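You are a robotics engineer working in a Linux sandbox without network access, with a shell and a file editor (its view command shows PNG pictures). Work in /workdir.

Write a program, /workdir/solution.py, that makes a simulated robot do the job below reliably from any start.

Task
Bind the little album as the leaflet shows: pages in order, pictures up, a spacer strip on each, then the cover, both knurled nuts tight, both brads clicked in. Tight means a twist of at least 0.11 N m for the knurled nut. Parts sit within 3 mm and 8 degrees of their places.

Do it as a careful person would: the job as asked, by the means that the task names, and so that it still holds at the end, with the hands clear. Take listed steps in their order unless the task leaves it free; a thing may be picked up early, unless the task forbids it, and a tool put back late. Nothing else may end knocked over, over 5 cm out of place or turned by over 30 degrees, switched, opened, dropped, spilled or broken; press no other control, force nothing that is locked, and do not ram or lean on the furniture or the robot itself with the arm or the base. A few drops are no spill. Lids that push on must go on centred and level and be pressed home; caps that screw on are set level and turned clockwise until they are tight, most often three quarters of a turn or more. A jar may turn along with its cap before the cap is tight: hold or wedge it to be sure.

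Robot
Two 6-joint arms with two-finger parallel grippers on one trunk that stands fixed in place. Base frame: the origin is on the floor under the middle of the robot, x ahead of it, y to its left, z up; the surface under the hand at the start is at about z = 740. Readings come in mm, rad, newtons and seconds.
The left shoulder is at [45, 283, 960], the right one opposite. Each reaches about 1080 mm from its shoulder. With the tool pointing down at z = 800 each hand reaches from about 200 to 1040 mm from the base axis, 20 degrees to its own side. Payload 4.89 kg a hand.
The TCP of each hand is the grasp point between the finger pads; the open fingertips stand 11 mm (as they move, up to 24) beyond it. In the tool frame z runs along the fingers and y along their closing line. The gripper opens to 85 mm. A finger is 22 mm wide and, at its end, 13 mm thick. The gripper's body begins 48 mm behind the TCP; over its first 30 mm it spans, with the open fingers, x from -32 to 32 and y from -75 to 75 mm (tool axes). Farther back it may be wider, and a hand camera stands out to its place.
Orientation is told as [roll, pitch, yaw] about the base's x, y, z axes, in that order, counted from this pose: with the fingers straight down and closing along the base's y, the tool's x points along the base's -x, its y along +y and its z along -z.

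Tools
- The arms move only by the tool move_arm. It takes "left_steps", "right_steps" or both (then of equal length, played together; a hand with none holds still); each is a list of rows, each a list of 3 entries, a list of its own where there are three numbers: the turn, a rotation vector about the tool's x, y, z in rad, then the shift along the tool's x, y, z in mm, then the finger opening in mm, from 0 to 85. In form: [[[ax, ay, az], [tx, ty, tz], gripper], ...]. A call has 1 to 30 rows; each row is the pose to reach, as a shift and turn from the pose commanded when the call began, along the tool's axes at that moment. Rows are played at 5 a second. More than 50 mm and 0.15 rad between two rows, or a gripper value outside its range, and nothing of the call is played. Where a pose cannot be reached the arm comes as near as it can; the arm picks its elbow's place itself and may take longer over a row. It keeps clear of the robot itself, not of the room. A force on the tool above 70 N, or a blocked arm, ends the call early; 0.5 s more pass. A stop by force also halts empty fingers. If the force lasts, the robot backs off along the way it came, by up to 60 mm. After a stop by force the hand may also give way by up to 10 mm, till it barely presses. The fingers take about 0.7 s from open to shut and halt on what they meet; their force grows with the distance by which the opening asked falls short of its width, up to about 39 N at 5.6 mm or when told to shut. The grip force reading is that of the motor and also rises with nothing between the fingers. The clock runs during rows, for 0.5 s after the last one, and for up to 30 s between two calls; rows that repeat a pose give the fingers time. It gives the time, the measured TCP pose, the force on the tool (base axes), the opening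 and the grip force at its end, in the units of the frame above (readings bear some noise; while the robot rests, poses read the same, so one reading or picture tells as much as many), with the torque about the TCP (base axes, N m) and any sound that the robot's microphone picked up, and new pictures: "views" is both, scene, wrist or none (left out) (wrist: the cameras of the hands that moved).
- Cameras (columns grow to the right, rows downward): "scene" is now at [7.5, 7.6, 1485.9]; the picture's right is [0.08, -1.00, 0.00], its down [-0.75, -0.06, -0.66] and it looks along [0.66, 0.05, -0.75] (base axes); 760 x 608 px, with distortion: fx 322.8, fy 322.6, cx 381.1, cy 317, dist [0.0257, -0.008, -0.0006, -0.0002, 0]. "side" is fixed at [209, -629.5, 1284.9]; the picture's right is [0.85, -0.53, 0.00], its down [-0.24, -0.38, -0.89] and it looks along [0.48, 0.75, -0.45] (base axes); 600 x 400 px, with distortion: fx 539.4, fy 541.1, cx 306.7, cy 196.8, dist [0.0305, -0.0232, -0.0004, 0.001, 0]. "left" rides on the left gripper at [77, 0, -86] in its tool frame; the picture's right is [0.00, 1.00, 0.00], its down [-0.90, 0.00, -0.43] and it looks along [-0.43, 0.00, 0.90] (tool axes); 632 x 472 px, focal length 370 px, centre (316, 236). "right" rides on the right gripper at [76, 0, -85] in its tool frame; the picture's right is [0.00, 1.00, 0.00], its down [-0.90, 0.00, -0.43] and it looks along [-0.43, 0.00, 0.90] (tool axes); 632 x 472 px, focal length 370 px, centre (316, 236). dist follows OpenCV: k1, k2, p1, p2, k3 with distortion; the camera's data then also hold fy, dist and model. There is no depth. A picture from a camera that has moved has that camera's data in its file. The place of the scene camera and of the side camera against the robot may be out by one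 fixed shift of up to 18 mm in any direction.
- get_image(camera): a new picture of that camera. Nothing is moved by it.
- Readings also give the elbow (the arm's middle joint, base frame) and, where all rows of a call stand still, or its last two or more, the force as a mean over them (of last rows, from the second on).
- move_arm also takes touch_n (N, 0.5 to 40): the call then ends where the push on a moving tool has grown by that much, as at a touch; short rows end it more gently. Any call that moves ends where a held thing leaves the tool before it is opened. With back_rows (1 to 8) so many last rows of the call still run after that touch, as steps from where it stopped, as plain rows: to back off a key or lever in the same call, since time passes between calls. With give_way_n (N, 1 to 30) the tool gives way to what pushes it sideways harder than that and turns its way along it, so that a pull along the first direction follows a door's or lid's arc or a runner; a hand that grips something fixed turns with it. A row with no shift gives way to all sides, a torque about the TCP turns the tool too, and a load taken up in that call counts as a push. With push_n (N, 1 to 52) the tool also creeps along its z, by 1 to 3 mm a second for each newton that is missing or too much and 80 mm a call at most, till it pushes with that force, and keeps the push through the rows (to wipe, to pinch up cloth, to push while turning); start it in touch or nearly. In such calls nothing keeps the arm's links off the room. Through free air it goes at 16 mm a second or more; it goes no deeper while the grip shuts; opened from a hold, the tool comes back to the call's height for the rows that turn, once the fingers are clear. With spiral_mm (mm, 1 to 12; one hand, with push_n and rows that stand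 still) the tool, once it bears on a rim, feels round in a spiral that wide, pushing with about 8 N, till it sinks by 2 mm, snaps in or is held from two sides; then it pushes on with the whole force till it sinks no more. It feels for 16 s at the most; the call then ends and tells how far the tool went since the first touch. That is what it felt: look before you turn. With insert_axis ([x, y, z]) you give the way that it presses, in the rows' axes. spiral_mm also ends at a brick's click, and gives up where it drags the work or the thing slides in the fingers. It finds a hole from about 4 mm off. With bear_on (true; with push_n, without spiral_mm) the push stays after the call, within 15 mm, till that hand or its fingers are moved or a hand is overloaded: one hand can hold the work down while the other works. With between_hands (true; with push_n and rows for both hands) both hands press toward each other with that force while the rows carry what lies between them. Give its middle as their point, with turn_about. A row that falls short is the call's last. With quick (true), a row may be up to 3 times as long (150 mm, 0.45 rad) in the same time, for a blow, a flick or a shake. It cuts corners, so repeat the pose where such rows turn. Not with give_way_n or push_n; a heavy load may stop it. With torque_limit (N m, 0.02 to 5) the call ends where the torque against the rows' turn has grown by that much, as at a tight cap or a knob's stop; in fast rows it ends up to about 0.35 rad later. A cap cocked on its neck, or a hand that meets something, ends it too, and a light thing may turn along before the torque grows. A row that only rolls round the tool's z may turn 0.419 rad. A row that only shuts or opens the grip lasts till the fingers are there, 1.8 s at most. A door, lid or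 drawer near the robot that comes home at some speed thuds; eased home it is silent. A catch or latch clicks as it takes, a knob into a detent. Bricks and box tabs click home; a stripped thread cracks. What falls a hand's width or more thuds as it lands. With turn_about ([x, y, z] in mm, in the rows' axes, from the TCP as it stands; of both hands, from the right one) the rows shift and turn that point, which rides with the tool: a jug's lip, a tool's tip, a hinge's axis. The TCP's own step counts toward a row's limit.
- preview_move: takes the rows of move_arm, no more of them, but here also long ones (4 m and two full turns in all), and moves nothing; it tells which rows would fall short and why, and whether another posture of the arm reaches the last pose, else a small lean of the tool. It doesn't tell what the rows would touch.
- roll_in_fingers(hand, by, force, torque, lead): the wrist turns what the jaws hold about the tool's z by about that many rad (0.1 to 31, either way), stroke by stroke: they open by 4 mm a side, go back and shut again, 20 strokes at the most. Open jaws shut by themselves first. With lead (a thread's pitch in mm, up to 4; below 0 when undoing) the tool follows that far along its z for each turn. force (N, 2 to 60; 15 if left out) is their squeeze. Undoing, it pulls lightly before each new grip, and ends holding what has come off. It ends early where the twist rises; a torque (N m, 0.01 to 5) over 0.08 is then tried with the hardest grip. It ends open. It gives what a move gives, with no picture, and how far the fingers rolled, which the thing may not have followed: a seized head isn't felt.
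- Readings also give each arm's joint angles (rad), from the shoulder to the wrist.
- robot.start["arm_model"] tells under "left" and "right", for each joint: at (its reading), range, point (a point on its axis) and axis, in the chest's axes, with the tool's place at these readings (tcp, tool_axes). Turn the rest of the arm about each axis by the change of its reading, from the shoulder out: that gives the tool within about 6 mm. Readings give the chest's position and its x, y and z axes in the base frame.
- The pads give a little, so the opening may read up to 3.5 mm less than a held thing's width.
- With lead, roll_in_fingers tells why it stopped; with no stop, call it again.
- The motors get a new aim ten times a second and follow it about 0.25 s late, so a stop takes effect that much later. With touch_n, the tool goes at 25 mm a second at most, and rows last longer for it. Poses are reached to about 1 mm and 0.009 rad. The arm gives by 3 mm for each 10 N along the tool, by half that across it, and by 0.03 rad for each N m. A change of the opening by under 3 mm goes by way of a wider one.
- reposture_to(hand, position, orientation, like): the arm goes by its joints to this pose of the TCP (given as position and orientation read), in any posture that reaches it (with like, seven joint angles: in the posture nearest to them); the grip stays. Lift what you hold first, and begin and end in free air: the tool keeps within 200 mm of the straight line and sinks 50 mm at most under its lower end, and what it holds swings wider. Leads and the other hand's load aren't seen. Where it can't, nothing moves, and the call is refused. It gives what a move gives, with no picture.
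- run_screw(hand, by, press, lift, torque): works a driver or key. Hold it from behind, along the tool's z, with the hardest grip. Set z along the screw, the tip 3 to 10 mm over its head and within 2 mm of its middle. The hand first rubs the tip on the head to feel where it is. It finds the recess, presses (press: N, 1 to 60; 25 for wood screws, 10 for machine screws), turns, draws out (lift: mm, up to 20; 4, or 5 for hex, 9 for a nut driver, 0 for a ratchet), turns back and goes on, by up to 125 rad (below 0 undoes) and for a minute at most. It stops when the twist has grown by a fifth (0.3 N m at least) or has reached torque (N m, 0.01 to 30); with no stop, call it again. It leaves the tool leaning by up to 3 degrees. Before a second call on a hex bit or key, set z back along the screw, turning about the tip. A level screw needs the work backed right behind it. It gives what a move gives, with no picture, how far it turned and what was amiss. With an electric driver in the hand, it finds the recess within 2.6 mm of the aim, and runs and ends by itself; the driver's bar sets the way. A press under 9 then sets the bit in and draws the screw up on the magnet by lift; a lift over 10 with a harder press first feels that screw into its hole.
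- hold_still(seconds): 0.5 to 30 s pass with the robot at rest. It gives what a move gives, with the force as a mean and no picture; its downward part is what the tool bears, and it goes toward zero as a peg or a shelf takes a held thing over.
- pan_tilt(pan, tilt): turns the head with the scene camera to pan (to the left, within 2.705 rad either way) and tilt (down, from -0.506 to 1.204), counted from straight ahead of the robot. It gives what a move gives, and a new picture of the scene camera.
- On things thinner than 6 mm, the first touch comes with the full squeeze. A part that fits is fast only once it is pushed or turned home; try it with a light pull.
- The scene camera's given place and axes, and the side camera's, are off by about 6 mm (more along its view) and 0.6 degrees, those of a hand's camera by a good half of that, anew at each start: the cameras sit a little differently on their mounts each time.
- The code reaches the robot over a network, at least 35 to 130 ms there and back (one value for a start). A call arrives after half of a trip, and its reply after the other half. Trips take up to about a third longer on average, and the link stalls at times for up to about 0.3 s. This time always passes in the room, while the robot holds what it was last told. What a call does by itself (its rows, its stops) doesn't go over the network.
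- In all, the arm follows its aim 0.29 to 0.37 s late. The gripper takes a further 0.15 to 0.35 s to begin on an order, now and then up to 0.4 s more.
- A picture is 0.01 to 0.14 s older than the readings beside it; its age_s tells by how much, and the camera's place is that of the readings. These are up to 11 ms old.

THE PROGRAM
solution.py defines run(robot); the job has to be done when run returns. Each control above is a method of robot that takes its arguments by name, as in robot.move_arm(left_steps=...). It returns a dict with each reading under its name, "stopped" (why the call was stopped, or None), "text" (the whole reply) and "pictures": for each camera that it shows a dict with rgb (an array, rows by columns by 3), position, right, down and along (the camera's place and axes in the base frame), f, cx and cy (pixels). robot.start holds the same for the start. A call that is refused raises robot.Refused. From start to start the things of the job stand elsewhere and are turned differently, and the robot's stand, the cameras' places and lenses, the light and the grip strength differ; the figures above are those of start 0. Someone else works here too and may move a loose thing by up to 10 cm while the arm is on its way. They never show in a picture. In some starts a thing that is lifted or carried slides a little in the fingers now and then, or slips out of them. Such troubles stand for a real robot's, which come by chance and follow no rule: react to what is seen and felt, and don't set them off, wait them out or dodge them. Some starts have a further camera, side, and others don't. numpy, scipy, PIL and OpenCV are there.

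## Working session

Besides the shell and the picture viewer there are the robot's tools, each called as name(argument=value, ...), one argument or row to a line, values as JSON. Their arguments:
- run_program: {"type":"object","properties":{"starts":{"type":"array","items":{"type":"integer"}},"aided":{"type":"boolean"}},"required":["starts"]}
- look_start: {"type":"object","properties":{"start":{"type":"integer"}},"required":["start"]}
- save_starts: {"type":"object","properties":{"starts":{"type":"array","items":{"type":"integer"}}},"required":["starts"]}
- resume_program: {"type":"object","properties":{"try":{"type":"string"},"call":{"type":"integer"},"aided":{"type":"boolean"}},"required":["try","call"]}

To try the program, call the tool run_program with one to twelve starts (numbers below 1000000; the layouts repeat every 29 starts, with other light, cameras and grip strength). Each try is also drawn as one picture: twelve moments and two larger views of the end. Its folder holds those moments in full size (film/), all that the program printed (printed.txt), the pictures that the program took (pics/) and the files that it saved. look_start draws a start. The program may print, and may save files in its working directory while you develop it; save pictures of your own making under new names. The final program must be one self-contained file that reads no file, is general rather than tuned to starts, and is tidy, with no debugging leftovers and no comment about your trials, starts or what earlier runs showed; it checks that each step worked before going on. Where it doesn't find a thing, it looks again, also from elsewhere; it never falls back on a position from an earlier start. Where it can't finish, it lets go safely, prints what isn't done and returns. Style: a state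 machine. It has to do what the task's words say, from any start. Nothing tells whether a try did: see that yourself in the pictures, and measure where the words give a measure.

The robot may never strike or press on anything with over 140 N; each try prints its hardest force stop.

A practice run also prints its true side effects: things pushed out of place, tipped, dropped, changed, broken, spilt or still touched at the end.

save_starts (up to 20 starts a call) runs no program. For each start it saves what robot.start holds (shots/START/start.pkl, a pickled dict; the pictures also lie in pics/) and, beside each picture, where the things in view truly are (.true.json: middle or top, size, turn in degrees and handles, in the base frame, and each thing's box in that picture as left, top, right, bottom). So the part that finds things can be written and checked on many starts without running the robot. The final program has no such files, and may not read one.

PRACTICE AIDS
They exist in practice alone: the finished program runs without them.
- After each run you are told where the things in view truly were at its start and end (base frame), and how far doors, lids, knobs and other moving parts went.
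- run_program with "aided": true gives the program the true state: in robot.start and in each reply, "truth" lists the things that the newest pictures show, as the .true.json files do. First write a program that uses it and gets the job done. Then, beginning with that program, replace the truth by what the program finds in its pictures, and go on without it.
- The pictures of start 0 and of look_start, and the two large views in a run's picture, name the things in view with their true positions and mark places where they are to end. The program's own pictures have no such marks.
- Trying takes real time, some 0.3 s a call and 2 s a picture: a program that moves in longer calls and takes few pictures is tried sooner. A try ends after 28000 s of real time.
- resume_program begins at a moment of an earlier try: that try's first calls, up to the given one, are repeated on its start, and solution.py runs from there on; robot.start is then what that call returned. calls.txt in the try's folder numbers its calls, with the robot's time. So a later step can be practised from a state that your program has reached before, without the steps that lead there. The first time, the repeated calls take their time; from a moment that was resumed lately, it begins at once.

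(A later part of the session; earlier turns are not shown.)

```bash
cd /workdir && cat src/p4_arm.py src/p5_plans.py
```

```text
# ---------------------------------------------------------------------------
# The arms
# ---------------------------------------------------------------------------

NOTHING = np.zeros((0, 3))


class Stuck(Exception):
    """The job cannot go on."""


class Arm:
    """One arm: its readings, its reach and its moves, all in the board's frame."""

    SIDE_OFFSET, WRIST_OFFSET, WRIST_TO_TCP = 133.3, 99.7, 242.0
    LONGEST, TWIST_RANGE, MOST_ACROSS = 806.0, 2.85, 190.0
    LOOKING_OPENING = 28.0

    def __init__(self, robot, side):
        self.robot, self.side = robot, side
        self.sign = 1 if side == "left" else -1
        start = robot.start
        self.shoulder = np.add(start["chest position"], start["arm_model"][side]["point"][0])
        self.board = np.eye(4)
        self.read(start)
        self.aim = self.tcp.copy()
        self.opening = min(self.width, 85.0)
        picture = start["pictures"][side]
        self.stated_eye = inv(self.tcp) @ pose(picture["position"], camera_axes(picture))
        self.eye = self.stated_eye.copy()
        self.felt = np.zeros(2, np.float32)

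    def rebase(self, shift):
        """Goes over to a board frame that has this pose in the present one."""
        self.board = self.board @ shift
        self.tcp, self.aim = inv(shift) @ self.tcp, inv(shift) @ self.aim
        self.shoulder = apply(inv(shift), self.shoulder)

    def read(self, reply):
        self.reply = reply
        angles = Rotation.from_euler("xyz", reply[self.side + "_orientation"])
        self.tcp = inv(self.board) @ pose(reply[self.side + "_position"], angles.as_matrix() @ DOWN_AXES)
        self.width = reply[self.side + "_grip_width"]
        self.grip_force = reply[self.side + "_grip_force"]
        self.force = np.array(reply[self.side + "_wrist_force"])
        self.torque = np.array(reply[self.side + "_wrist_torque"])

    def free_yaw(self, frame):
        """The tool's yaw at this place with the last joint in the middle of its range."""
        wrist = frame[:3, 3] - self.WRIST_TO_TCP * frame[:3, 2] - self.shoulder
        offset = math.asin(self.SIDE_OFFSET / max(norm(wrist[:2]), 200))
        return math.atan2(wrist[1], wrist[0]) + self.sign * offset

    def twist(self, frame):
        """How far the last joint is from the middle of its range."""
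        return wrap(hand_angles(frame)[0] - self.free_yaw(frame))

    def reaches(self, frame):
        yaw = self.free_yaw(frame)
        across = np.array([-math.sin(yaw), math.cos(yaw), 0])
        wrist = (frame[:3, 3] - self.WRIST_TO_TCP * frame[:3, 2] + self.sign * self.SIDE_OFFSET * across
                 - self.WRIST_OFFSET * unit(np.cross(frame[:3, 2], across)))
        return (250 < norm(wrist - self.shoulder) < self.LONGEST and self.sign * frame[1, 3] > -self.MOST_ACROSS
                and abs(self.twist(frame)) < self.TWIST_RANGE - 0.3)

    def reaches_down(self, x, y):
        frame = pose([x, y, 90], hand_axes(0))
        return self.reaches(pose(frame[:3, 3], hand_axes(self.free_yaw(frame))))

    def path(self, start, end, step):
        """Poses from start to end; the yaw goes the way that keeps the last joint in range."""
        first, last = (np.r_[frame[:3, 3], self.free_yaw(frame) + self.twist(frame), hand_angles(frame)[1:]]
                       for frame in (start, end))
        change = last - first
        turns = max((abs(change[3]) + 0.5 * norm(change[4:])) / 0.14, norm(change[3:]) / 0.135)
        count = math.ceil(max(norm(change[:3]) / step, turns, 1))
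        between = [first + change * k / count for k in range(1, count + 1)]
        return [pose(numbers[:3], hand_axes(*numbers[3:])) for numbers in between]

    def play(self, frames, views=None, **options):
        """Moves through these poses, one for each row. Returns why it stopped, if it did."""
        if len(frames) > 30:
            return self.play(frames[:25], **options) or self.play(frames[25:], views, **options)
        rows, vector = [], np.zeros(3)
        for frame in frames:
            step = inv(self.aim) @ frame
            short = turn_vector(step)
            vector = min((short, short - 2 * math.pi * unit(short)), key=lambda choice: norm(choice - vector))
            rows.append([vector.round(5).tolist(), step[:3, 3].round(3).tolist(), float(self.opening)])
        self.read(self.robot.move_arm(**{self.side + "_steps": rows}, **options, **({"views": views} if views else {})))
        stopped = self.reply["stopped"] or ""
        if "lies on the row" in stopped:
            way = unit(frames[-1][:3, 3] - self.aim[:3, 3])
            self.aim = shifted(self.aim, way * np.dot(self.tcp[:3, 3] - self.aim[:3, 3], way))
        elif stopped or "push_n" in options:
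            self.aim = self.tcp.copy()
        else:
            self.aim = frames[-1]
        if norm(self.force) < 3:
            lag = np.clip(self.aim[:3, 3] - self.tcp[:3, 3], -0.7, 0.7)
            slack = np.clip(turn_vector(self.aim[:3, :3] @ self.tcp[:3, :3].T), -0.004, 0.004)
            self.aim = pose(self.tcp[:3, 3] + lag, turn(slack) @ self.tcp[:3, :3])
        return stopped

    def move(self, frame, step=40.0, rest=0, **options):
        return self.play(self.path(self.aim, frame, step) + [frame] * rest, **options)

    def rise(self, distance, step=15.0, **options):
        return self.move(shifted(self.aim, UP * distance), step, **options)

    def lower(self, z, touch):
        """Goes straight down to a height, or until the tool touches something."""
        return self.move(at_height(self.aim, z), step=3.0, touch_n=touch)

    def press(self, force, **options):
        """Pushes straight down, whichever way the tool leans."""
        down = self.aim[:3, :3].T @ -UP
        leaning = {"insert_axis": down.round(4).tolist()} if down[2] < 0.999 else {}
        return self.play([self.aim] * 5, push_n=force, **leaning, **options)

    def roll(self, angle, step=0.4, lead=0.0, **options):
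        """Turns the tool about its own z, clockwise seen from above, following a thread of that lead."""
        angles = np.linspace(0, angle, math.ceil(abs(angle) / step) + 1)[1:]
        return self.play([self.aim @ pose([0, 0, lead * a / (2 * math.pi)], spin(a)) for a in angles], **options)

    def grip(self, opening):
        self.opening = opening
        return self.play([self.aim])

    def holds(self):
        return self.width > self.opening + 1.0

    def settle(self, frame, within=0.55, upright=0.9, tries=2):
        """Takes out what is left between the measured pose and the wanted one."""
        for _ in range(tries):
            miss = frame[:3, 3] - self.tcp[:3, 3]
            slack = turn_vector(frame[:3, :3] @ self.tcp[:3, :3].T)
            if norm(miss[:2]) < within and abs(miss[2]) < upright and norm(slack) < 0.008:
                break
            self.move(pose(self.aim[:3, 3] + 0.8 * miss, turn(0.5 * slack) @ self.aim[:3, :3]), rest=1)

    def travel(self, target, bench, load=NOTHING, opening=None, **options):
        """Moves to the target over whatever is in the way; the fingers go to a new opening once they are clear.

        load is the points of a held part, in the tool's frame."""
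        opening = self.opening if opening is None else opening
        points = np.vstack([hand_points(self.opening), hand_points(opening), load])
        frames = [self.aim] + self.path(self.aim, target, 40.0)
        floors = np.array([bench.safe_height(frame, points) for frame in frames])
        floors[1:-1] = np.maximum(floors[1:-1], np.maximum(floors[:-2], floors[2:]))
        rows = np.arange(len(frames))
        heights = (floors - 25 * abs(rows - rows[:, None])).max(axis=1)
        frames = [at_height(frame, max(z, frame[2, 3])) for frame, z in zip(frames, heights)]
        if frames[0][2, 3] > self.aim[2, 3] + 1:
            stopped = self.rise(frames[0][2, 3] - self.aim[2, 3])
            if stopped:
                return stopped
        self.opening = opening
        if frames[-1][2, 3] > target[2, 3] + 0.1:
            frames += frames[-1:] + self.path(frames[-1], target, 15.0)
        return self.play(frames[1:] + [target], **options)

    def park(self, bench):
        spot = pose([-200, self.sign * 440, 220], hand_axes(0))
        if norm(self.tcp[:3, 3] - spot[:3, 3]) > 20:
            self.travel(spot, bench)

    def viewpoint(self, target, distance, yaw, aside=0.0, lean=(0.0, 0.0)):
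        """A pose in reach from which the camera sees the target ahead of the fingers, as nearly as it can."""
        outward = unit((target - self.shoulder)[:2])
        in_tool = self.eye[:3, 3] + distance * np.array([-0.22, 0, 0.975]) + [0, aside, 0]
        for extra in np.arange(0, 1.6, 0.05):
            more, back = min(extra, 0.8), 400 * max(extra - 0.8, 0)
            axes = hand_axes(yaw, lean[0] + more * outward[1], lean[1] - more * outward[0])
            frame = pose(target - axes @ in_tool - back * np.r_[outward, 0], axes)
            if self.reaches(shifted(frame, 15 * UP)):
                return frame
        raise Stuck("a spot that has to be looked at is out of reach")

    def look(self, bench, *viewpoint, **options):
        frame = self.viewpoint(*viewpoint, **options)
        frame = at_height(frame, max(frame[2, 3], bench.safe_height(frame, hand_points(self.LOOKING_OPENING))))
        self.travel(frame, bench, opening=self.LOOKING_OPENING, views="wrist")
        return View(self)


# ---------------------------------------------------------------------------
# Planning how to take a part and where to put it
# ---------------------------------------------------------------------------

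STEEPEST_LEAN, WIDEST = 0.8, 85.0
LEAN_AT_ALBUM = {"page": 0.22, "strip": 0.22, "nut": 0.02, "brad": 0.45}
MOST_OFF_MIDDLE = {"page": 24, "strip": 24, "nut": 1, "brad": 6}


@dataclass
class Grasp:
    """The tool's pose on a part, the part's width between the pads and the opening to come down with."""
    arm: Arm
    handle: Handle
    frame: np.ndarray
    width: float
    opening: float
    cost: float


@dataclass
class Plan:
    """A grasp and the pose to bring the part to: its seat, or a clear spot to take it from again."""
    grasp: Grasp
    goal: np.ndarray
    to_seat: bool


def lean_of(frame):
    return math.pi - tilt(frame)


def closing_axes(kind, handle, place):
    """Directions along which the fingers may shut on a part, each with a cost."""
    if kind.flat:
        own, level = place[:3, handle.axis], unit(np.cross(place[:3, 1], UP))
        axes = [(level, 0.0)] if kind is STRIP else [(own, 1.5 * handle.raised + 4 * handle.axis)]
        if kind is not STRIP and not handle.raised and abs(own[2]) > 0.06:
            axes += [(unit(own + level), 8.0), (level, 10.0)]
        return [(side * axis, cost) for axis, cost in axes for side in (-1, 1)]
    count = 12 if kind is BRAD else 24
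    axes = [(place[:3, :3] @ spin(k * 2 * math.pi / count)[0], 2.0 * (kind is BRAD and k % 2)) for k in range(count)]
    if tilt(place) > 0.2:
        axes += [(side * unit(np.cross(place[:3, 2], UP)), 3.0 * (kind is BRAD)) for side in (-1, 1)]
    return [(axis, cost + 4 * abs(axis[2])) for axis, cost in axes if abs(axis[2]) < 0.38]


def approaches(kind, handle, place):
    """The tool's axes for each way of coming down on a part, with a cost."""
    for across, cost in closing_axes(kind, handle, place):
        down = unit(across * across[2] - UP)
        upright = np.c_[np.cross(across, down), across, down]
        if kind.flat:
            along = place[:3, 1 - handle.axis] @ upright
            square = math.atan(-along[2] / along[0])
            leans = square + np.array([0, -0.1, 0.1, -0.2, 0.2, -0.35, 0.35, -0.55, 0.55])
        else:
            normal = -place[:3, 2] @ upright
            square = math.atan2(normal[0], normal[2])
            leans = np.r_[square + np.array([0, -0.2, 0.2, -0.4, 0.4]), [-0.75, -0.4, 0, 0.4, 0.75] if abs(square) > 0.2 else []]
        for lean in leans:
            axes = upright @ turn([0, lean, 0])
            if lean_of(axes) < STEEPEST_LEAN:
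                yield axes, cost + (12 if kind.flat else 5) * min(abs(lean - square), 0.6) + 0.5 * abs(lean)


def grasp_at(kind, handle, place, frame, gap, bench, grid):
    """Centres the tool on a handle and sinks it as far as there is room.

    Returns its pose, the handle's width and how far the pads reach over their contacts, or None."""
    skin = apply(inv(frame) @ place, handle.skin)
    between = abs(skin[:, 0]) < 10.5
    skin, foot = skin[between], skin[between & (handle.skin[:, 2] == handle.skin[:, 2].min())]
    if len(skin) < 6 or (handle.raised and len(foot) < 12):
        return None
    low, high = skin[:, 1].min(), skin[:, 1].max()
    width, deepest = high - low, (foot[:, 2].min() if handle.raised else skin[:, 2].max()) - handle.spare
    if not kind.flat and width < 17:
        return None
    frame = frame @ pose([0, (low + high) / 2, deepest - tip_reach(width - 2 * (not kind.flat))])
    points = hand_points(min(width + 2 * gap, WIDEST), width)
    back = max(0.0, 0.2 - bench.clearances(grid, frame, points).min()) / -frame[2, 2]
    frame = frame @ pose([0, 0, -back])
    overlap = deepest - back - max(skin[abs(skin[:, 1] - side) < 0.5, 2].min() for side in (low, high))
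    least = 4.0 if not kind.flat else 1.2 if kind is STRIP and abs(place[2, 0]) > 0.3 else 2.7
    if overlap < least or bench.clearances(grid, frame, points).min() < 0.1:
        return None
    return frame, width, overlap


def grasps(kind, place, arms, bench, grid, failed=()):
    """The ways to take a part that leave the hand clear of a height map, the best first."""
    found = []
    offsets = [0, -7, 7, -14, 14, -21, 21, -30, 30, -40, 40] if kind.flat else [0, -5, 5]
    ways = [(handle, *approach) for handle in kind.handles for approach in approaches(kind, handle, place)]
    for (handle, axes, cost), offset in itertools.product(ways, offsets):
        middle = apply(place, handle.skin.mean(axis=0) * kind.flat)
        for gap in (6.0, 3.0):
            fit = grasp_at(kind, handle, place, pose(middle + offset * axes[:, 0], axes), gap, bench, grid)
            if fit:
                frame, width, overlap = fit
                opening = min(width + 2 * gap, WIDEST)
                wider = np.vstack([hand_points(opening + 5) + [dx, 0, 0] for dx in (-3, 3)])
                total = (cost + abs(offset) * (0.1 if kind.flat else 0.6) + 0.5 * (6 - gap)
                         + (4 * max(0.0, 3.7 - overlap) if kind.flat else max(0.0, 7 - overlap))
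                         + 3 * (bench.clearances(grid, frame, wider).min() < -1)
                         + 4 * sum(norm(frame[:3, 3] - old[:3, 3]) < 9 and abs(frame[:3, 1] @ old[:3, 1]) > 0.9 for old in failed))
                found += [Grasp(arm, handle, frame, width, opening, total + effort(arm, arm.aim, frame))
                          for arm in arms if arm.reaches(shifted(frame, 30 * UP))]
                break
    return sorted(found, key=lambda grasp: grasp.cost)


def effort(arm, start, end):
    return norm(end[:3, 3] - start[:3, 3]) / 300 + 0.3 * abs(arm.twist(end) - arm.twist(start))


def release_lift(bench, grid, frame, width):
    """How far above a pose the hand has to stop so that it can open."""
    return max(0.0, 0.5 - bench.clearances(grid, frame, hand_points(width + 8, width + 2)).min())


def can_seat(kind, grasp, held, seat, bench, grid):
    """Whether a part that lies like this in the fingers can be brought to a seat and let go there."""
    frame = seat @ inv(held)
    hover = shifted(frame, UP * (POST_TOP + 8 + kind.rest - seat[2, 3]))
    return (lean_of(frame) < LEAN_AT_ALBUM[kind.family] and abs(held[0, 3]) < MOST_OFF_MIDDLE[kind.family]
            and (kind is BRAD or abs(held[1, 2]) < 0.03) and grasp.arm.reaches(hover)
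            and release_lift(bench, grid, frame, grasp.width) < (8 if kind.flat else 0.1))


def plan_to_seat(kind, sighting, options, bench, grid):
    """Straight to the album, which needs a part whose lie in the fingers can be trusted."""
    if not sighting.level and kind in (STRIP, NUT):
        return None
    pairs = [(grasp, inv(grasp.frame) @ sighting.place, seat) for grasp in options[:300] for seat in bench.seats(kind)]
    for grasp, held, seat in sorted(pairs, key=lambda pair: pair[0].cost + effort(pair[0].arm, pair[0].frame, pair[2] @ inv(pair[1]))):
        if can_seat(kind, grasp, held, seat, bench, grid):
            return Plan(grasp, seat, True)
    return None


def righted(kind, held, yaw):
    """The tool's axes that bring a held part as near to level as leaning about the closing line can."""
    if kind.flat:
        along = held[:3, np.argmax(abs(held[0, :2]))]
        lean = math.atan(along[2] / along[0])
    else:
        lean = math.atan2(held[0, 2], -held[2, 2])
    return hand_axes(yaw) @ turn([0, np.clip(lean, -0.75, 0.75), 0])


def clear_spots(kind, near, arms, bench):
    """Spots on the felt, in reach of an arm that can work at the album, the handiest first, and the room around them."""
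    room = cv2.distanceTransform(np.uint8((bench.cautious == 0) & (bench.floor == 0)), cv2.DIST_L2, 5)
    seat = bench.seats(kind)[0][:3, 3]
    placers = [arm for arm in arms if arm.reaches_down(*seat[:2])] or [min(arms, key=lambda arm: norm(arm.shoulder - seat))]
    spots = corners(np.arange(-170, 91, 10), np.arange(-330, 331, 10), [0])
    space = bench.lookup(room, spots)
    costs = norm(spots - near[:3, 3], axis=1) + 0.5 * norm(spots, axis=1) - 5 * np.minimum(space, 50)
    enough = kind.skin[:, 0].max() + (10 if kind.family == "page" else 22)
    return [spots[k] for k in np.argsort(costs) if space[k] > enough
            and any(arm.reaches_down(spots[k, 0] + 15, spots[k, 1]) for arm in placers)], room


def aside_goal(kind, arm, held, width, spots, room, bench):
    """The pose in which to let go of a held part at one of these spots, or None."""
    for spot, change in itertools.product(spots, np.array([0, 1, -1, 2, -2, 3, -3]) * math.pi / 6):
        axes = righted(kind, held, hand_angles(arm.aim)[0] + change)
        goal = pose(spot, axes @ held[:3, :3])
        points = apply(goal, kind.points)
        if bench.lookup(room, points).min() > 7:
            goal = shifted(goal, -UP * points[:, 2].min())
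            frame = goal @ inv(held)
            lift = release_lift(bench, bench.cautious, frame, width)
            if arm.reaches(shifted(frame, 40 * UP)) and lift < 8:
                return shifted(goal, UP * lift)
    return None


def plan_aside(kind, sighting, options, arms, bench):
    """To a clear spot, where the part comes to lie level and in reach."""
    def cost(grasp):
        held = inv(grasp.frame) @ sighting.place
        return grasp.cost + (0 if kind.flat else 12 * max(0.0, tilt(righted(kind, held, 0) @ held[:3, :3]) - 0.3))

    spots, room = clear_spots(kind, sighting.place, arms, bench)
    for grasp in sorted(options, key=cost)[:12]:
        goal = aside_goal(kind, grasp.arm, inv(grasp.frame) @ sighting.place, grasp.width, spots[:150], room, bench)
        if goal is not None:
            return Plan(grasp, goal, False)
    return None


def plan_drag(place, arms, bench):
    """For a strip that is hemmed in or too far: the arm, and where its shut fingers press on it and slide it to."""
    level = pose(place[:3, 3], spin(heading(place)))
    ways = [(abs(length - 30) * (1 if length > 30 else 4) + 60 * abs(angle), pose(length * spin(way)[0], spin(angle)))
            for length in (5, 10, 20, 30, 45, 60) for way in np.arange(8) * math.pi / 4 for angle in (0, -0.1, 0.1, -0.4, 0.4)]
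    fingertips = np.vstack([hand_points(0) + [0, dy, 0] for dy in (-1.5, 1.5)])

    def slides(frame, points, motion, room):
        steps = [level @ pose(share * motion[:3, 3], spin(share * heading(motion))) @ inv(level) for share in np.linspace(0, 1, 6)]
        return all(bench.clearances(bench.cautious, step @ frame, points).min() > room for step in steps)

    def can_be_taken(end):
        for yaw, offset in itertools.product((-math.pi / 2, math.pi / 2), (0, -20, 20, -40, 40)):
            start = pose(end[:3, 3] + offset * end[:3, 1], hand_axes(heading(end) + yaw))
            fit = grasp_at(STRIP, STRIP.handles[0], end, start, 4.5, bench, bench.cautious)
            if fit and any(arm.reaches(shifted(fit[0], 50 * UP)) for arm in arms):
                return True
        return False

    for _, motion in sorted(ways, key=lambda way: way[0]):
        end = level @ motion
        if end[0, 3] < TABLE_FRONT + 7 or not slides(place, STRIP.skin * [0.75, 0.97, 0], motion, -1) or not can_be_taken(end):
            continue
        for lean, aside, side, arm in itertools.product((0, 0.3, 0.5), (0, -4, 4, -8, 8), (-1, 1), arms):
            if lean:
                axes = hand_axes(heading(level) + (side + 1) * math.pi / 2) @ turn([0, lean, 0])
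            else:
                axes = hand_axes(heading(level) + side * math.pi / 2)
            contact = [11 * np.sign(-axes[2, 0]) if lean else 0, 0, tip_reach(0)]
            frame = pose(apply(level, [aside, 0, STRIP.rest]) - axes @ contact, axes)
            if arm.reaches(shifted(frame, 30 * UP)) and slides(frame, fingertips, motion, 1):
                return arm, frame, end @ inv(level) @ frame
    return None
```

```bash
cd /workdir && cat src/p6_job.py
```

```text
# ---------------------------------------------------------------------------
# The job, as a state machine
# ---------------------------------------------------------------------------

class State(enum.Enum):
    LOCATE_BOARD = enum.auto()
    CALIBRATE = enum.auto()
    NEXT_STEP = enum.auto()
    SURVEY = enum.auto()
    FIND = enum.auto()
    PLAN = enum.auto()
    DRAG = enum.auto()
    PICK = enum.auto()
    CARRY = enum.auto()
    SET_ASIDE = enum.auto()
    STACK = enum.auto()
    THREAD = enum.auto()
    TIGHTEN = enum.auto()
    CLICK = enum.auto()
    CHECK = enum.auto()
    FINISH = enum.auto()
    GIVE_UP = enum.auto()
    END = enum.auto()


class Job:
    """Each state is a method of the same name that does its work and returns the next state."""

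    HEAD_POSES = [(0.1, 0.85), (0.5, 0.85), (-0.4, 0.85), (0.1, 0.6), (0.1, 1.1)]
    STATIONS = {"right": [(-130, -60), (-130, -310), (70, -310), (70, -60)], "left": [(-130, 230), (70, 230)]}
    MOST_PLANS, MOST_SURVEYS = 14, 4
    SEATING_TORQUE, TIGHT_TORQUE = 0.07, 0.17

    def __init__(self, robot):
        self.robot, self.bench = robot, Bench()
        self.arms = [Arm(robot, side) for side in ("right", "left")]
        self.scene, self.head_poses = robot.start["pictures"]["scene"], list(self.HEAD_POSES)
        self.located = False
        self.guesses = {}       # for each kind, the poses where such a part may lie
        self.kind = None        # the kind of part of the present step
        self.sighting = None    # that part as it was last seen
        self.route = None       # the plan for it
        self.held = None        # its pose in the tool's frame while it is in the fingers
        self.left_at = None     # where it was when it last left the fingers
        self.seat = None        # its place in the album
        self.blocked = False    # whether the album was felt to be higher than it should be
        self.failed = []        # the grasps that did not work in this step
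        self.plans = self.surveys = 0

    def run(self):
        state = State.LOCATE_BOARD
        while state is not State.END:
            try:
                state = getattr(self, state.name.lower())()
            except (Stuck, self.robot.Refused) as trouble:
                print(f"Stopped in {state.name}: {trouble}")
                state = State.END if state is State.GIVE_UP else State.GIVE_UP

    # -- Helpers -------------------------------------------------------------

    def use(self, arm):
        """Sends the other arm out of the way."""
        for other in self.arms:
            if other is not arm:
                other.park(self.bench)
        self.arm = arm
        return arm

    def use_arm_for(self, x, y):
        """Keeps to the present arm if that can point straight down at this spot."""
        return self.use(min(self.arms, key=lambda arm: 2 * (not arm.reaches_down(x, y)) + (arm is not self.arm)))

    def load(self):
        return apply(self.held, self.kind.points)

    def look_again_at(self, place):
        self.guesses[self.kind].insert(0, place)
        return State.FIND

    def let_go(self):
        """Opens the fingers a little and returns where the part then is."""
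        self.left_at, self.held = self.arm.tcp @ self.held, None
        self.arm.grip(min(self.route.grasp.width + 8, WIDEST))
        return self.left_at

    def has_lost_part(self, stopped):
        return "left the tool" in stopped or not self.arm.holds()

    def after_drop(self):
        """A part that fell over the album may have come down on the posts."""
        self.left_at = levelled(self.let_go(), self.kind.rest)
        self.arm.rise(40)
        return State.CHECK if self.kind.flat and norm(self.left_at[:2, 3]) < 120 else self.look_again_at(self.left_at)

    def touch_height(self, x, y, highest, lowest):
        """The height at which the shut fingers touch something at this spot."""
        arm, tip = self.arm, tip_reach(0)
        starts = [pose([x, y, highest + tip + 6], hand_axes(yaw)) for yaw in (-math.pi / 2, math.pi / 2)]
        start = min(starts, key=lambda start: 9 * (not arm.reaches(start)) + effort(arm, arm.aim, start))
        arm.travel(start, self.bench, opening=0.0)
        arm.lower(lowest + tip, touch=3)
        return arm.tcp[2, 3] - tip

    # -- Finding the board ---------------------------------------------------

    def locate_board(self):
        votes, board = board_from_scene(self.scene) if self.scene else (0.0, None)
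        self.scene = None
        if votes > 2.5:
            for arm in self.arms:
                arm.rebase(inv(arm.board) @ board)
            self.located = True
            return State.CALIBRATE
        if not self.head_poses:
            raise Stuck("the project board was not found")
        for arm in self.arms:
            arm.move(inv(arm.board) @ pose([400, arm.sign * 450, 1080], hand_axes(0)))
        pan, down = self.head_poses.pop(0)
        self.scene = self.robot.pan_tilt(pan=pan, tilt=down)["pictures"]["scene"]
        return State.LOCATE_BOARD

    def calibrate(self):
        """Each arm measures the board, and its own camera's mount, from several sides of the jig."""
        for arm in self.arms:
            self.use(arm)
            jig = np.zeros(3)
            views = [arm.look(self.bench, jig, 300, 0)]
            felt = corners(np.arange(-170, 90, 4), np.arange(-300, 80, 4), [0])[:, None]
            in_view = views[0].sample(np.uint8(views[0].free), felt) > 0
            arm.felt = np.median(views[0].sample(log_tints(views[0].image), felt)[in_view], axis=0)
            views[0].update()
            score, shift = jig_from_view(views[0])
            if score < 0.6:
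                return State.LOCATE_BOARD
            arm.rebase(shift)
            for distance, yaw, lean in ((215, -1.3, (0, 0)), (215, 0, (-0.4, 0)), (215, 1.3, (0, -0.1)), (230, 0, (0, 0.22))):
                views.append(arm.look(self.bench, jig, distance, arm.sign * yaw, lean=(arm.sign * lean[0], lean[1])))
            for reaches in ((14, 10, 6, 3), (6, 3, 2), (3, 2)):
                for view in views:
                    view.update()
                numbers, count, share = fit_board(views, self.bench, np.array([5, 5, 5, 0.6, 0.6, 0.6, 10, 10, 1, 3]), reaches)
                arm.eye = arm.eye @ nudge(numbers[:6])
                arm.rebase(board_shift(numbers[6:]))
            if count < 300 or share < 0.7:
                arm.eye = arm.stated_eye.copy()
                return State.LOCATE_BOARD
            error = self.touch_height(-14, 0, BACK_COVER_TOP + 4, BACK_COVER_TOP - 4) - BACK_COVER_TOP
            note("cal", arm.side, arm.board[:3, 3], heading(arm.board), count, share, error)
            if abs(error) < 2.5:
                arm.rebase(pose(UP * error))
                arm.eye = pose(-UP * error) @ arm.eye
        return State.NEXT_STEP

    def follow_board(self, view):
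        """Keeps up with the board if it has been nudged."""
        numbers, count, share = fit_board([view], self.bench, np.array([1e-3] * 6 + [4, 4, 1e-3, 1]), (8, 4, 2))
        note("board", numbers[6:], count, share)
        if count > 60 and share > 0.7 and norm(numbers[6:8]) + 0.4 * abs(numbers[9]) > 0.9:
            for arm in self.arms:
                arm.rebase(board_shift(numbers[6:]))
            view.update()

    # -- Finding a part ------------------------------------------------------

    def next_step(self):
        if len(self.bench.placed) == len(LEAFLET_STEPS):
            return State.FINISH
        self.kind = LEAFLET_STEPS[len(self.bench.placed)]
        self.seat = self.bench.seats(self.kind)[0]
        self.failed, self.plans, self.surveys = [], 0, 0
        return State.FIND

    def survey(self):
        """Looks over the whole table, each time from other places, and notes where the parts seem to lie."""
        if self.surveys == self.MOST_SURVEYS:
            raise Stuck(f"no {self.kind.name} was found")
        yaw, shift = [(0, (0, 0)), (0.7, (-40, 60)), (-0.7, (40, -60)), (0, (90, 0))][self.surveys]
        self.surveys += 1
        views = []
        for arm in sorted(self.arms, key=lambda arm: arm is not self.arm):
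            self.use(arm)
            views += [arm.look(self.bench, np.r_[np.add(station, shift), 0], 330, yaw) for station in self.STATIONS[arm.side]]
        self.bench.note_loose(views, np.zeros(3), 700)
        for kind in {kind for kind in LEAFLET_STEPS[len(self.bench.placed):] if kind.flat == self.kind.flat}:
            heights = [kind.rest + z for z in ((RAIL_TOP,) if kind.family == "page" else (-BOARD_THICKNESS, 3))]
            found = spot(kind, views, self.bench, np.zeros(3), 520, heights)
            found.sort(key=lambda pair: (pair[0] < 0.65, norm(pair[1][:2, 3]) if kind is STRIP else -pair[0]))
            note("survey", kind.name, [(round(score, 2), place[:2, 3]) for score, place in found])
            self.guesses[kind] = [place for _, place in found]
        return State.FIND

    def find(self):
        """Looks closely, from two sides, at the next spot where the part may lie."""
        kind, bench = self.kind, self.bench
        if not self.guesses.get(kind):
            return State.SURVEY
        guess = self.guesses[kind].pop(0)
        arm = self.use(self.arms[int(guess[1, 3] > 70)])
        for _ in range(3):
            centre = guess[:3, 3]
            middle = arm.free_yaw(pose(centre, hand_axes(0)))
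            yaw = middle + wrap(heading(guess) + math.pi / 2 - middle, math.pi) if kind.flat else 0.0
            views = [arm.look(bench, centre, 210 if kind.flat else 180, yaw, aside) for aside in (-55, 55)]
            top = min(bench.fixed[bench.window(centre, 50)].max(), POST_TOP) if abs(centre[0]) < 90 else RAIL_TOP
            found = spot(kind, views, bench, centre, 170, kind.rest + np.arange(-BOARD_THICKNESS, max(top, RAIL_TOP) + 1, 9))
            found = [place for score, place in found if score > 0.55]
            if not found:
                break
            guess = min(found, key=lambda place: norm(place[:2, 3] - centre[:2]))
            if norm(guess[:2, 3] - centre[:2]) < 30 and (not kind.flat or abs(wrap(heading(guess) + math.pi / 2 - yaw, math.pi)) < 0.6):
                self.sighting = fit_part(kind, views, bench, guess)
                note("seen", kind.name, self.sighting)
                if self.sighting.agreement < 0.7 or not bench.may_hold_parts(*self.sighting.place[:2, 3]):
                    break
                bench.note_loose(views, centre, 110, but=(kind, self.sighting.place))
                self.guesses[kind] = [other for other in self.guesses[kind] if norm(other[:2, 3] - guess[:2, 3]) > 12]
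                return State.PLAN
        return State.FIND

    def plan(self):
        kind, sighting, bench = self.kind, self.sighting, self.bench
        self.plans += 1
        if self.plans > self.MOST_PLANS:
            raise Stuck(f"the {kind.name} could not be put in its place")
        seat = self.seat_under(sighting.place)
        if seat is not None and not self.blocked:
            self.seat, self.left_at = seat, sighting.place
            return State.TIGHTEN if kind is NUT else State.CHECK
        if self.blocked and norm((sighting.place - self.seat)[:2, 3]) > 90:
            return State.CHECK
        for grid in (bench.cautious, bench.fixed):
            options = grasps(kind, sighting.place, self.arms, bench, grid, self.failed)
            self.route = plan_to_seat(kind, sighting, options, bench, grid) or plan_aside(kind, sighting, options, self.arms, bench)
            if self.route:
                note("plan", self.route)
                self.seat, self.blocked = self.route.goal if self.route.to_seat else self.seat, False
                return State.PICK
            if kind is STRIP and grid is bench.cautious:
                self.route = plan_drag(sighting.place, self.arms, bench)
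                if self.route:
                    return State.DRAG
        return State.CHECK if self.blocked else State.FIND

    # -- Taking and carrying -------------------------------------------------

    def drag(self):
        """Slides a strip into the open with the shut fingertips."""
        arm, start, end = self.route
        self.use(arm).travel(shifted(start, 10 * UP), self.bench, opening=0.0)
        arm.lower(start[2, 3] - 3, touch=3)
        if arm.tcp[2, 3] < start[2, 3] + 3:
            arm.move(at_height(end, arm.aim[2, 3]), step=2.0, push_n=4)
        return self.look_again_at(end @ inv(start) @ self.sighting.place)

    def pick(self):
        """Makes sure from above that the part is still there, comes down on it and grips it."""
        kind, place, grasp, bench = self.kind, self.sighting.place, self.route.grasp, self.bench
        arm, height = self.use(grasp.arm), grasp.frame[2, 3]
        over_part = apply(place, kind.points)[:, 2].max() + tip_reach(grasp.opening) + 12
        above = at_height(grasp.frame, max(height + 28, over_part, bench.safe_height(grasp.frame, hand_points(grasp.opening))))
        arm.travel(above, bench, opening=grasp.opening, views="wrist")
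        matcher = Matcher(kind, [View(arm)], bench, place)
        now = matcher.refine(place, [5, 5, 0, 0, 0, 10 * kind.flat], (3, 1), axes=np.eye(3))
        note("before", now[:3, 3] - place[:3, 3], wrap(heading(now) - heading(place)), matcher.agreement(now))
        if matcher.agreement(now) < 0.55 or norm(now[:3, 3] - place[:3, 3]) > 3 or abs(wrap(heading(now) - heading(place))) > 0.08:
            return self.look_again_at(place)
        arm.settle(above, within=0.9, tries=1)
        advance = tip_reach(grasp.width) - tip_reach(grasp.opening)
        if arm.lower(height - (advance + 3 if grasp.handle.raised else 0.3), touch=3):
            height = arm.tcp[2, 3] + advance - 0.3
        if height > grasp.frame[2, 3] + 2.2:
            self.failed.append(grasp.frame)
            return self.look_again_at(place)
        arm.settle(at_height(grasp.frame, height), within=0.8, upright=0.45, tries=3)
        self.held = inv(grasp.frame) @ place
        if not grasp.handle.raised:
            self.held[[0, 2], 3] = (inv(arm.tcp) @ place)[[0, 2], 3]
        arm.grip(grasp.width - 8 if self.route.to_seat else 0.0)
        if not arm.holds() or (self.route.to_seat and abs(arm.width - grasp.width) > (1.5 if kind.flat else 3)):
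            self.failed.append(grasp.frame)
            return self.look_again_at(self.let_go())
        return State.CARRY if self.route.to_seat else State.SET_ASIDE

    def carry(self):
        """Brings the part over its seat and sees how it lies in the fingers."""
        kind, arm, bench = self.kind, self.arm, self.bench
        for _ in range(3):
            frame = self.seat @ inv(self.held)
            hover = at_height(frame, bench.safe_height(frame, np.vstack([hand_points(arm.width), self.load()])))
            if self.has_lost_part(arm.travel(hover, bench, self.load(), views="wrist")):
                return self.after_drop()
            view = View(arm)
            expected = view.hand @ self.held
            matcher = Matcher(kind, [view], bench, expected)
            seen = matcher.refine(expected, [8, 0.3, 0, 0, 30 * kind.flat, 0], axes=view.hand[:3, :3])
            slide, swung = norm((seen - expected)[:3, 3]), norm(turn_vector(inv(expected) @ seen))
            note("in hand", (seen - expected)[:3, 3] @ view.hand[:3, :3], swung, matcher.agreement(seen), matcher.cost(expected), matcher.cost(seen))
            if matcher.agreement(seen) < 0.6:
                break
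            if slide < (1.2 if kind.family == "page" else 2.5) and swung < (0.035 if kind.family == "page" else 0.08):
                arm.settle(hover)
                return State.STACK if kind.flat else State.THREAD if kind is NUT else State.CLICK
            self.held = inv(view.hand) @ seen
            if kind.family != "page" or not can_seat(kind, self.route.grasp, self.held, self.seat, bench, bench.fixed):
                break
        return self.reroute()

    def reroute(self):
        """Changes the plan for the held part: it is to be put down and taken afresh."""
        spots, room = clear_spots(self.kind, self.arm.tcp, self.arms, self.bench)
        goal = aside_goal(self.kind, self.arm, self.held, self.route.grasp.width, spots, room, self.bench)
        if goal is None:
            raise Stuck(f"there is no room to put the {self.kind.name} down")
        self.route = Plan(self.route.grasp, goal, False)
        return State.SET_ASIDE

    def set_aside(self):
        arm, frame = self.arm, self.route.goal @ inv(self.held)
        if self.has_lost_part(arm.travel(shifted(frame, 15 * UP), self.bench, self.load())):
            return self.after_drop()
        on_edge = self.kind is STRIP and arm.width < 7
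        if on_edge:
            frame = at_height(frame, frame[2, 3] + 4) @ pose(axes=turn([0.55, 0, 0]))
            arm.move(shifted(frame, 15 * UP))
        if arm.lower(frame[2, 3] + 0.3, touch=2.5):
            arm.rise(0.7)
        self.left_at, self.held = levelled(arm.tcp @ self.held, self.kind.rest), None
        arm.grip(min(arm.width + 8, WIDEST))
        if on_edge:
            arm.move(arm.aim @ pose([0, 0, -25]), step=8.0)
        return self.look_again_at(self.left_at)

    # -- Putting a part in its place -----------------------------------------

    def feed(self, z, slack, force):
        """Lowers the held part to a height of the tool, feeling for the way where it catches. Tells if it got there."""
        arm = self.arm
        for _ in range(3):
            arm.lower(z, touch=4)
            if arm.tcp[2, 3] < z + slack or not arm.holds():
                break
            arm.press(force, spiral_mm=3)
            if arm.tcp[2, 3] < z + slack or not arm.holds():
                break
        return arm.tcp[2, 3] < z + slack and arm.holds()

    def start_over(self):
        """After a part would not go in."""
        if not self.arm.holds():
            return self.look_again_at(self.let_go())
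        return self.reroute()

    def stack(self):
        frame = self.seat @ inv(self.held)
        lift = max(0.8, release_lift(self.bench, self.bench.cautious, frame, self.route.grasp.width))
        under_shoulder = COVER_TOP - 0.5 - (self.seat[2, 3] - self.kind.rest)
        if not self.feed(frame[2, 3] + lift, 2.0, 6) and self.arm.holds() and self.arm.tcp[2, 3] - frame[2, 3] > min(under_shoulder, 13):
            return self.start_over()
        self.let_go()
        return State.CHECK

    def thread(self):
        """Sets the nut on its post and gives it the first turn."""
        arm, frame = self.arm, self.seat @ inv(self.held)
        if not self.feed(frame[2, 3] + THREAD_START - COVER_TOP - 2, 4.0, 5):
            return self.start_over()
        arm.roll(arm.twist(arm.aim) + arm.TWIST_RANGE, lead=THREAD_PITCH, torque_limit=self.SEATING_TORQUE)
        self.let_go()
        return State.TIGHTEN

    def tighten(self):
        """Runs the nut down stroke by stroke, then turns it slowly until it resists with the full torque."""
        post, seated = pose([*self.seat[:2, 3], COVER_TOP + 4.5 + tip_reach(22)], hand_axes(0)), False
        arm = self.use_arm_for(*post[:2, 3])
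        if norm((arm.tcp - post)[:3, 3]) > 10:
            arm.travel(shifted(post, 20 * UP), self.bench, opening=31.0)
            arm.lower(post[2, 3], touch=3)
        for _ in range(18):
            arm.roll(arm.twist(arm.aim) - (1.0 if seated else arm.TWIST_RANGE) or 0.01)
            arm.settle(pose(post[:3, 3], hand_axes(hand_angles(arm.aim)[0])), within=0.7)
            arm.grip(14.0)
            if not arm.holds():
                break
            before = arm.torque[2]
            if seated:
                stopped = arm.roll(1.5, step=0.06, lead=THREAD_PITCH, torque_limit=self.TIGHT_TORQUE)
            else:
                stopped = arm.roll(arm.twist(arm.aim) + arm.TWIST_RANGE, lead=THREAD_PITCH, torque_limit=self.SEATING_TORQUE)
            tight = seated and "torque" in stopped
            note("stroke", before, arm.torque[2], arm.twist(arm.tcp))
            seated = "torque" in stopped
            arm.grip(31.0)
            if tight:
                return State.CHECK
        arm.grip(31.0)
        return self.look_again_at(self.seat)

    def click(self):
        """Presses the brad into its hole until it snaps, or at least holds against a light pull."""
        arm, frame = self.arm, self.seat @ inv(self.held)
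        arm.lower(frame[2, 3] - 1, touch=4)
        clicked = "snap" in arm.reply["text"]
        for force in (10, 16):
            if clicked or not arm.holds():
                break
            arm.press(force, spiral_mm=3)
            clicked = "snap" in arm.reply["text"]
        note("brad", clicked, arm.tcp[2, 3] - frame[2, 3])
        if not clicked and arm.holds() and arm.tcp[2, 3] < frame[2, 3] + 1.5:
            arm.move(shifted(frame, 1.5 * UP), step=1.0, rest=2)
            clicked = arm.force[2] < -1.8
        if not clicked:
            return self.start_over()
        self.let_go()
        return State.CHECK

    def seat_under(self, place):
        """The seat that a part in this pose lies on or over, if any."""
        for seat in self.bench.seats(self.kind):
            aligned = not self.kind.flat or abs(wrap(heading(place) - heading(seat))) < 0.08
            if aligned and norm((place - seat)[:2, 3]) < 3.5 and place[2, 3] > seat[2, 3] - 4 and tilt(place) < 0.5:
                return seat
        return None

    def check(self):
        """Feels how high the part lies, presses it home if it hangs, and sees that it is where it belongs."""
        kind, seat = self.kind, self.seat
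        top = seat[2, 3] + (kind.rest if kind.flat else 6.0)
        x, y = (23, 0) if kind.flat else seat[:2, 3]
        arm = self.use_arm_for(x, y)
        excess = self.touch_height(x, y, POST_TOP + 8, top - 4.5) - top
        if excess > 1.2 and kind is not NUT:
            arm.press(8 if kind.flat else 15)
            excess = arm.tcp[2, 3] - tip_reach(0) - top
        self.blocked = excess > 1.5 and kind is not NUT
        view = arm.look(self.bench, seat[:3, 3], 200, hand_angles(arm.aim)[0])
        self.follow_board(view)
        matcher = Matcher(kind, [view], self.bench, seat)
        place = matcher.refine(seat, [5, 5, 0, 0, 0, 10 * kind.flat])
        note("check", kind.name, excess, (place - seat)[:2, 3], wrap(heading(place) - heading(seat)), matcher.agreement(place))
        if not -2.2 < excess < 1.5 or matcher.agreement(place) < 0.65 or self.seat_under(place) is None:
            return self.look_again_at(self.left_at)
        self.bench.placed.append((kind, seat))
        self.bench.refresh()
        return State.NEXT_STEP

    # -- Ending --------------------------------------------------------------

    def finish(self):
        for arm in sorted(self.arms, key=lambda arm: arm is not self.arm):
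            arm.park(self.bench)
        print("The album is bound.")
        return State.END

    def give_up(self):
        left = LEAFLET_STEPS[len(self.bench.placed):]
        print("Not done:", ", ".join(kind.name for kind in left))
        if self.held is not None:
            self.arm.lower(tip_reach(0) - BOARD_THICKNESS, touch=3)
            self.let_go()
        if self.located:
            for arm in sorted(self.arms, key=lambda arm: arm is not self.arm):
                arm.park(self.bench)
        return State.END


def run(robot):
    Job(robot).run()
```

```bash
cd /workdir && cat tmp/a3.py; cat dev/off.py dev/replay.py dev/brief.py src/dev_record.py dev/build.sh; ls runs | tail -20
```

```text
exec(open('dev/off.py').read()); exec(open('dev/replay.py').read())
R=Run('017_start66'); b=R.bench(237); kind=PAGES[3]
V=[R.view(n) for n in (236,237)]
place=R.frame(238)[4]; t=time.time()
S=fit_part(kind,V,b,levelled(place,10)); print(S.place[:3,3],tilt(S.place),S.agreement,time.time()-t)
b.note_loose([R.view(n) for n in (238,239)],np.zeros(3),700); b.note_loose(V,S.place[:3,3],110,but=(kind,S.place))
arms=[R.arm(237,'right'),R.arm(237,'left')]; t=time.time()
o=grasps(kind,S.place,arms,b,b.cautious); print(len(o),time.time()-t)
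for g in o[:6]: print(g.arm.side,g.handle.raised,g.handle.axis,g.frame[:3,3],hand_angles(g.frame),g.width,g.cost)
P=plan_to_seat(kind,S,o,b,b.cautious); print(P and (P.grasp.frame[:3,3],P.grasp.cost),time.time()-t)
montage([overlay(v,kind,S.place,size=500) for v in V],2)
import sys,glob,time,pickle,types
sys.path.insert(0,'/workdir/dev')
from rec import *
exec(''.join(open(f).read() for f in sorted(glob.glob('/workdir/src/p[1-9]*.py'))))
np.set_printoptions(suppress=True,linewidth=200,precision=2)
def mkview(arm,r): arm.read(r); return View(arm)
def truths(C):
    known={}
    for n,kw,r,tag in C:
        for t in r.get('truth') or []: known[t['name']]=t
    return np.array(known['purple page']['centre'])+[32,-152,-12.]
def overlay(v,kind,place,crop=True,size=300):
    im=cv2.resize(np.clip(v.image,0,255).astype(np.uint8),None,fx=3,fy=3,interpolation=cv2.INTER_CUBIC)
    for p in [p for p,_ in kind.solids]+kind.marks:
        cv2.polylines(im,[cv2.convexHull(np.round((v.project(apply(place,p))*3+1)*16).astype(np.int32))],True,(0,255,0),1,cv2.LINE_AA,4)
    if not crop: return im
    uv=v.project(apply(place,np.vstack([p for p,_ in kind.solids])))*3; c=(uv.min(0)+uv.max(0))/2; h=(uv.max(0)-uv.min(0)).max()/2+40
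    return cv2.resize(cv2.getRectSubPix(im,(int(2*h),)*2,tuple(c)),(size,size),interpolation=cv2.INTER_AREA)
def dataset(fam):
    D=pickle.load(open(f'/workdir/tmp/data_{fam}.pkl','rb'))
    for d in D:
        A=Arm(types.SimpleNamespace(start=d['start']),d['side']); A.eye,A.board,A.felt=d['cal']
        d['views']=[mkview(A,r) for r in d['replies']]
    return D
def cropat(v,im,c,r,size=200):
    uv=v.project(c); h=int(r*v.focal/norm(c-v.camera[:3,3]))
    return cv2.resize(cv2.getRectSubPix(im,(2*h,2*h),tuple(uv)),(size,size),interpolation=cv2.INTER_NEAREST)
# exec after dev/off.py: rebuild the views of a recorded run
class Run:
    def __init__(s, name):
        s.dir='/workdir/runs/'+name; s.C=load(s.dir); s.F=pickle.load(open(s.dir+'/frames.pkl','rb'))
    def frame(s, n):
        return [f for f in s.F if f[0]<=n][-1]
    def arm(s, n, side=None):
        name,kw,r,tag=s.C[n]; side=side or ('left' if 'left_steps' in kw else 'right')
        A=Arm(types.SimpleNamespace(start=s.C[0][2]),side)
        for sd,eye,board,felt in s.frame(n)[1]:
            if sd==side: A.eye=eye; A.rebase(board); A.felt=felt
        A.read(r); A.aim=A.tcp.copy()
        return A
    def view(s,n): return View(s.arm(n))
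    def bench(s,n):
        b=Bench(); b.placed=[(LEAFLET_STEPS[i],p) for i,p in s.frame(n)[2]]; b.refresh(); return b
def evid(v,kind,bench,place,size=300):
    layers,w=v.evidence(kind,bench)
    im=np.dstack([layers[...,0]*w, (1-w)*0.4+layers[...,0]*w, layers[...,0]*w])*255
    old=v.image; v.image=im; o=overlay(v,kind,place,size=size); v.image=old
    return o
# one line per step of a run: the states it went through, with what is worth noting
import sys,re
for run in sys.argv[1:]:
    print('==',run); line=''; 
    AB=dict(FIND='F',PLAN='',PICK='P',CARRY='C',STACK='St',CHECK='K',SET_ASIDE='ASIDE',DRAG='DRAG',SURVEY='SURVEY',THREAD='Th',TIGHTEN='Ti',CLICK='Cl',LOCATE_BOARD='LOC',CALIBRATE='CAL',FINISH='FIN',GIVE_UP='GIVEUP')
    for l in open('/workdir/runs/'+run+'/log.txt'):
        w=l.split()
        if not w: continue
        if w[0]=='NEXT_STEP': print(line); line=w[-1]+' '
        elif w[0] in AB:
            if not line.split()[1:] and len(w)>2: line+=w[1][:6]+': '
            line+=AB[w[0]]+' ' if AB[w[0]] else ''
        elif l.startswith('   #'):
            if 'spiral_mm' in l: line+='@'
            if 'left the tool' in l: line+='LOST'+w[0]+' '
            m=re.search(r"heard: ([a-z ,]+)",l)
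            if m: line+='<'+m.group(1)+w[0]+'> '
            if 'fell short' in l or 'falls short' in l or 'could not' in l: line+='SHORT'+w[0]+' '
        elif l.startswith(' * check'): line+='(%s) '%re.sub(r'\s+',' ',l.split(' ',5)[5].strip())
        elif l.startswith(' * board'):
            v=[float(x) for x in re.search(r'\[(.*)\]',l).group(1).split()]
            if abs(v[0])+abs(v[1])>0.9: line+='B%.1f,%.1f '%(v[0],v[1])
        elif l.startswith(' * seen') and 'False' in l: line+='~%s '%re.search(r'tilt (\S+)',l).group(1)
        elif l.startswith(('Stopped','Traceback','The album','cpu')): line+=l.strip()+' '
    print(line)


# ---- development only: record the calls
import pickle, builtins, time as _time, traceback
DROP = {}
_logf = open('log.txt', 'w')
def print(*a):
    t = ' '.join(str(x) for x in a); _logf.write(t + '\n'); _logf.flush()
    if t.startswith(('Stopped', 'Not done', 'The album')): builtins.print(t)
np.set_printoptions(suppress=True, linewidth=200, precision=2)
def _fmt(x):
    if isinstance(x, (float, np.floating)): return '%.3f' % x
    if isinstance(x, Sighting): return 'at %s yaw %.2f tilt %.2f level %s agr %.2f' % (x.place[:3, 3], heading(x.place), tilt(x.place), x.level, x.agreement)
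    if isinstance(x, Plan):
        g = x.grasp; return '%s at %s ang %s w %.1f open %.1f cost %.1f -> %s %s yaw %.2f tilt %.2f' % (g.arm.side + ' PHOTO' * g.handle.raised, g.frame[:3, 3], hand_angles(g.frame), g.width, g.opening, g.cost, 'seat' if x.to_seat else 'ASIDE', x.goal[:3, 3], heading(x.goal), tilt(x.goal))
    return x
def note(*a): print(' *', *[_fmt(x) for x in a])
def _wrap_state(name):
    f = getattr(Job, name)
    def g(self):
        self.robot.step = len(self.bench.placed); self.robot.family = self.kind and self.kind.family; self.robot.tag = name; print(name.upper(), self.kind.name if self.kind else '', '#%d' % len(self.robot.calls))
        self.robot.frames.append((len(self.robot.calls), [(a.side, a.eye, a.board, a.felt) for a in self.arms], [(LEAFLET_STEPS.index(k), p) for k, p in self.bench.placed], self.held, self.sighting))
        return f(self)
    setattr(Job, name, g)
for _s in State:
    if _s is not State.END: _wrap_state(_s.name.lower())
class Recorder:
    def __init__(s, robot):
        s._r = robot; s.start = robot.start; s.Refused = robot.Refused; s.calls = []; s.tag = ''; s.frames = []; s.drops = {}; s.step = 0; s.family = ''; s.rng = np.random.default_rng(int(robot.start['pictures']['scene']['rgb'].sum()))
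        s.calls.append(('start', {}, s._pack(robot.start), ''))
    def _pack(s, r):
        r = dict(r)
        r['pictures'] = {k: {**v, 'rgb': cv2.imencode('.png', v['rgb'])[1]} for k, v in (r.get('pictures') or {}).items()}
        return r
    def __getattr__(s, name):
        f = getattr(s._r, name)
        def call(**kw):
            side = 'left' if 'left_steps' in kw else 'right'; drop = False
            if name == 'move_arm' and s.tag == 'carry' and 'views' in kw and s.drops.get(s.step, 0) < 1 and s.rng.random() < DROP.get(s.family, 0):
                rows = kw[side + '_steps']; k = int(s.rng.integers(0, max(1, len(rows) - 1))); drop = True; s.drops[s.step] = 1
                g = rows[0][2]; kw = dict(kw); kw[side + '_steps'] = [[a, b, g if i < k - 1 else min(85.0, g + 22)] for i, (a, b, _) in enumerate(rows[:k + 2])]
            r = f(**kw)
            if drop: r = dict(r); r['stopped'] = 'the held thing left the tool'; r['text'] += '\nforced: the held thing left the tool'
            s.calls.append((name, kw, s._pack(r), s.tag))
            side = 'left' if 'left_steps' in kw else 'right'
            if name == 'move_arm':
                rows = kw[side + '_steps']
                print('   #%d t%.0f %s n%d g%.0f' % (len(s.calls) - 1, r['time_s'], side[0], len(rows), rows[-1][2]), {k: v for k, v in kw.items() if 'steps' not in k} or '',
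                      r[side + '_position'], r[side + '_orientation'], 'w', r[side + '_grip_width'], r[side + '_grip_force'], 'F', r[side + '_wrist_force'], 'Tz', r[side + '_wrist_torque'][2],
                      [l[:110] for l in r['text'].split('\n') if not l.startswith(('left', 'right', 'chest', 'head', 'time', 'truth'))] or '')
            return r
        return call
_run = run
def run(robot):
    rec = Recorder(robot); t = _time.process_time()
    try:
        _run(rec)
    except Exception:
        print(traceback.format_exc()); builtins.print(traceback.format_exc()[-600:])
    finally:
        print('cpu', _time.process_time() - t)
        pickle.dump(rec.calls, open('calls.pkl', 'wb'))
        pickle.dump([(n, a, p, h, None if g is None else g.place) for n, a, p, h, g in rec.frames], open('frames.pkl', 'wb'))
cd /workdir; cat src/p[1-9]*.py src/dev_record.py > solution.py
[ -n "$1" ] && sed -i "s/^DROP = {}/DROP = $1/" solution.py
python -c "import solution" && rm -f log.txt; wc -l solution.py
013_start4
014_start37
014_start38
014_start45
014_start48
014_start50
014_start53
014_start55
014_start56
015_start9
016_start58
016_start65
016_start66
016_start81
017_start58
017_start65
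017_start66
017_start74
017_start79
017_start81
```

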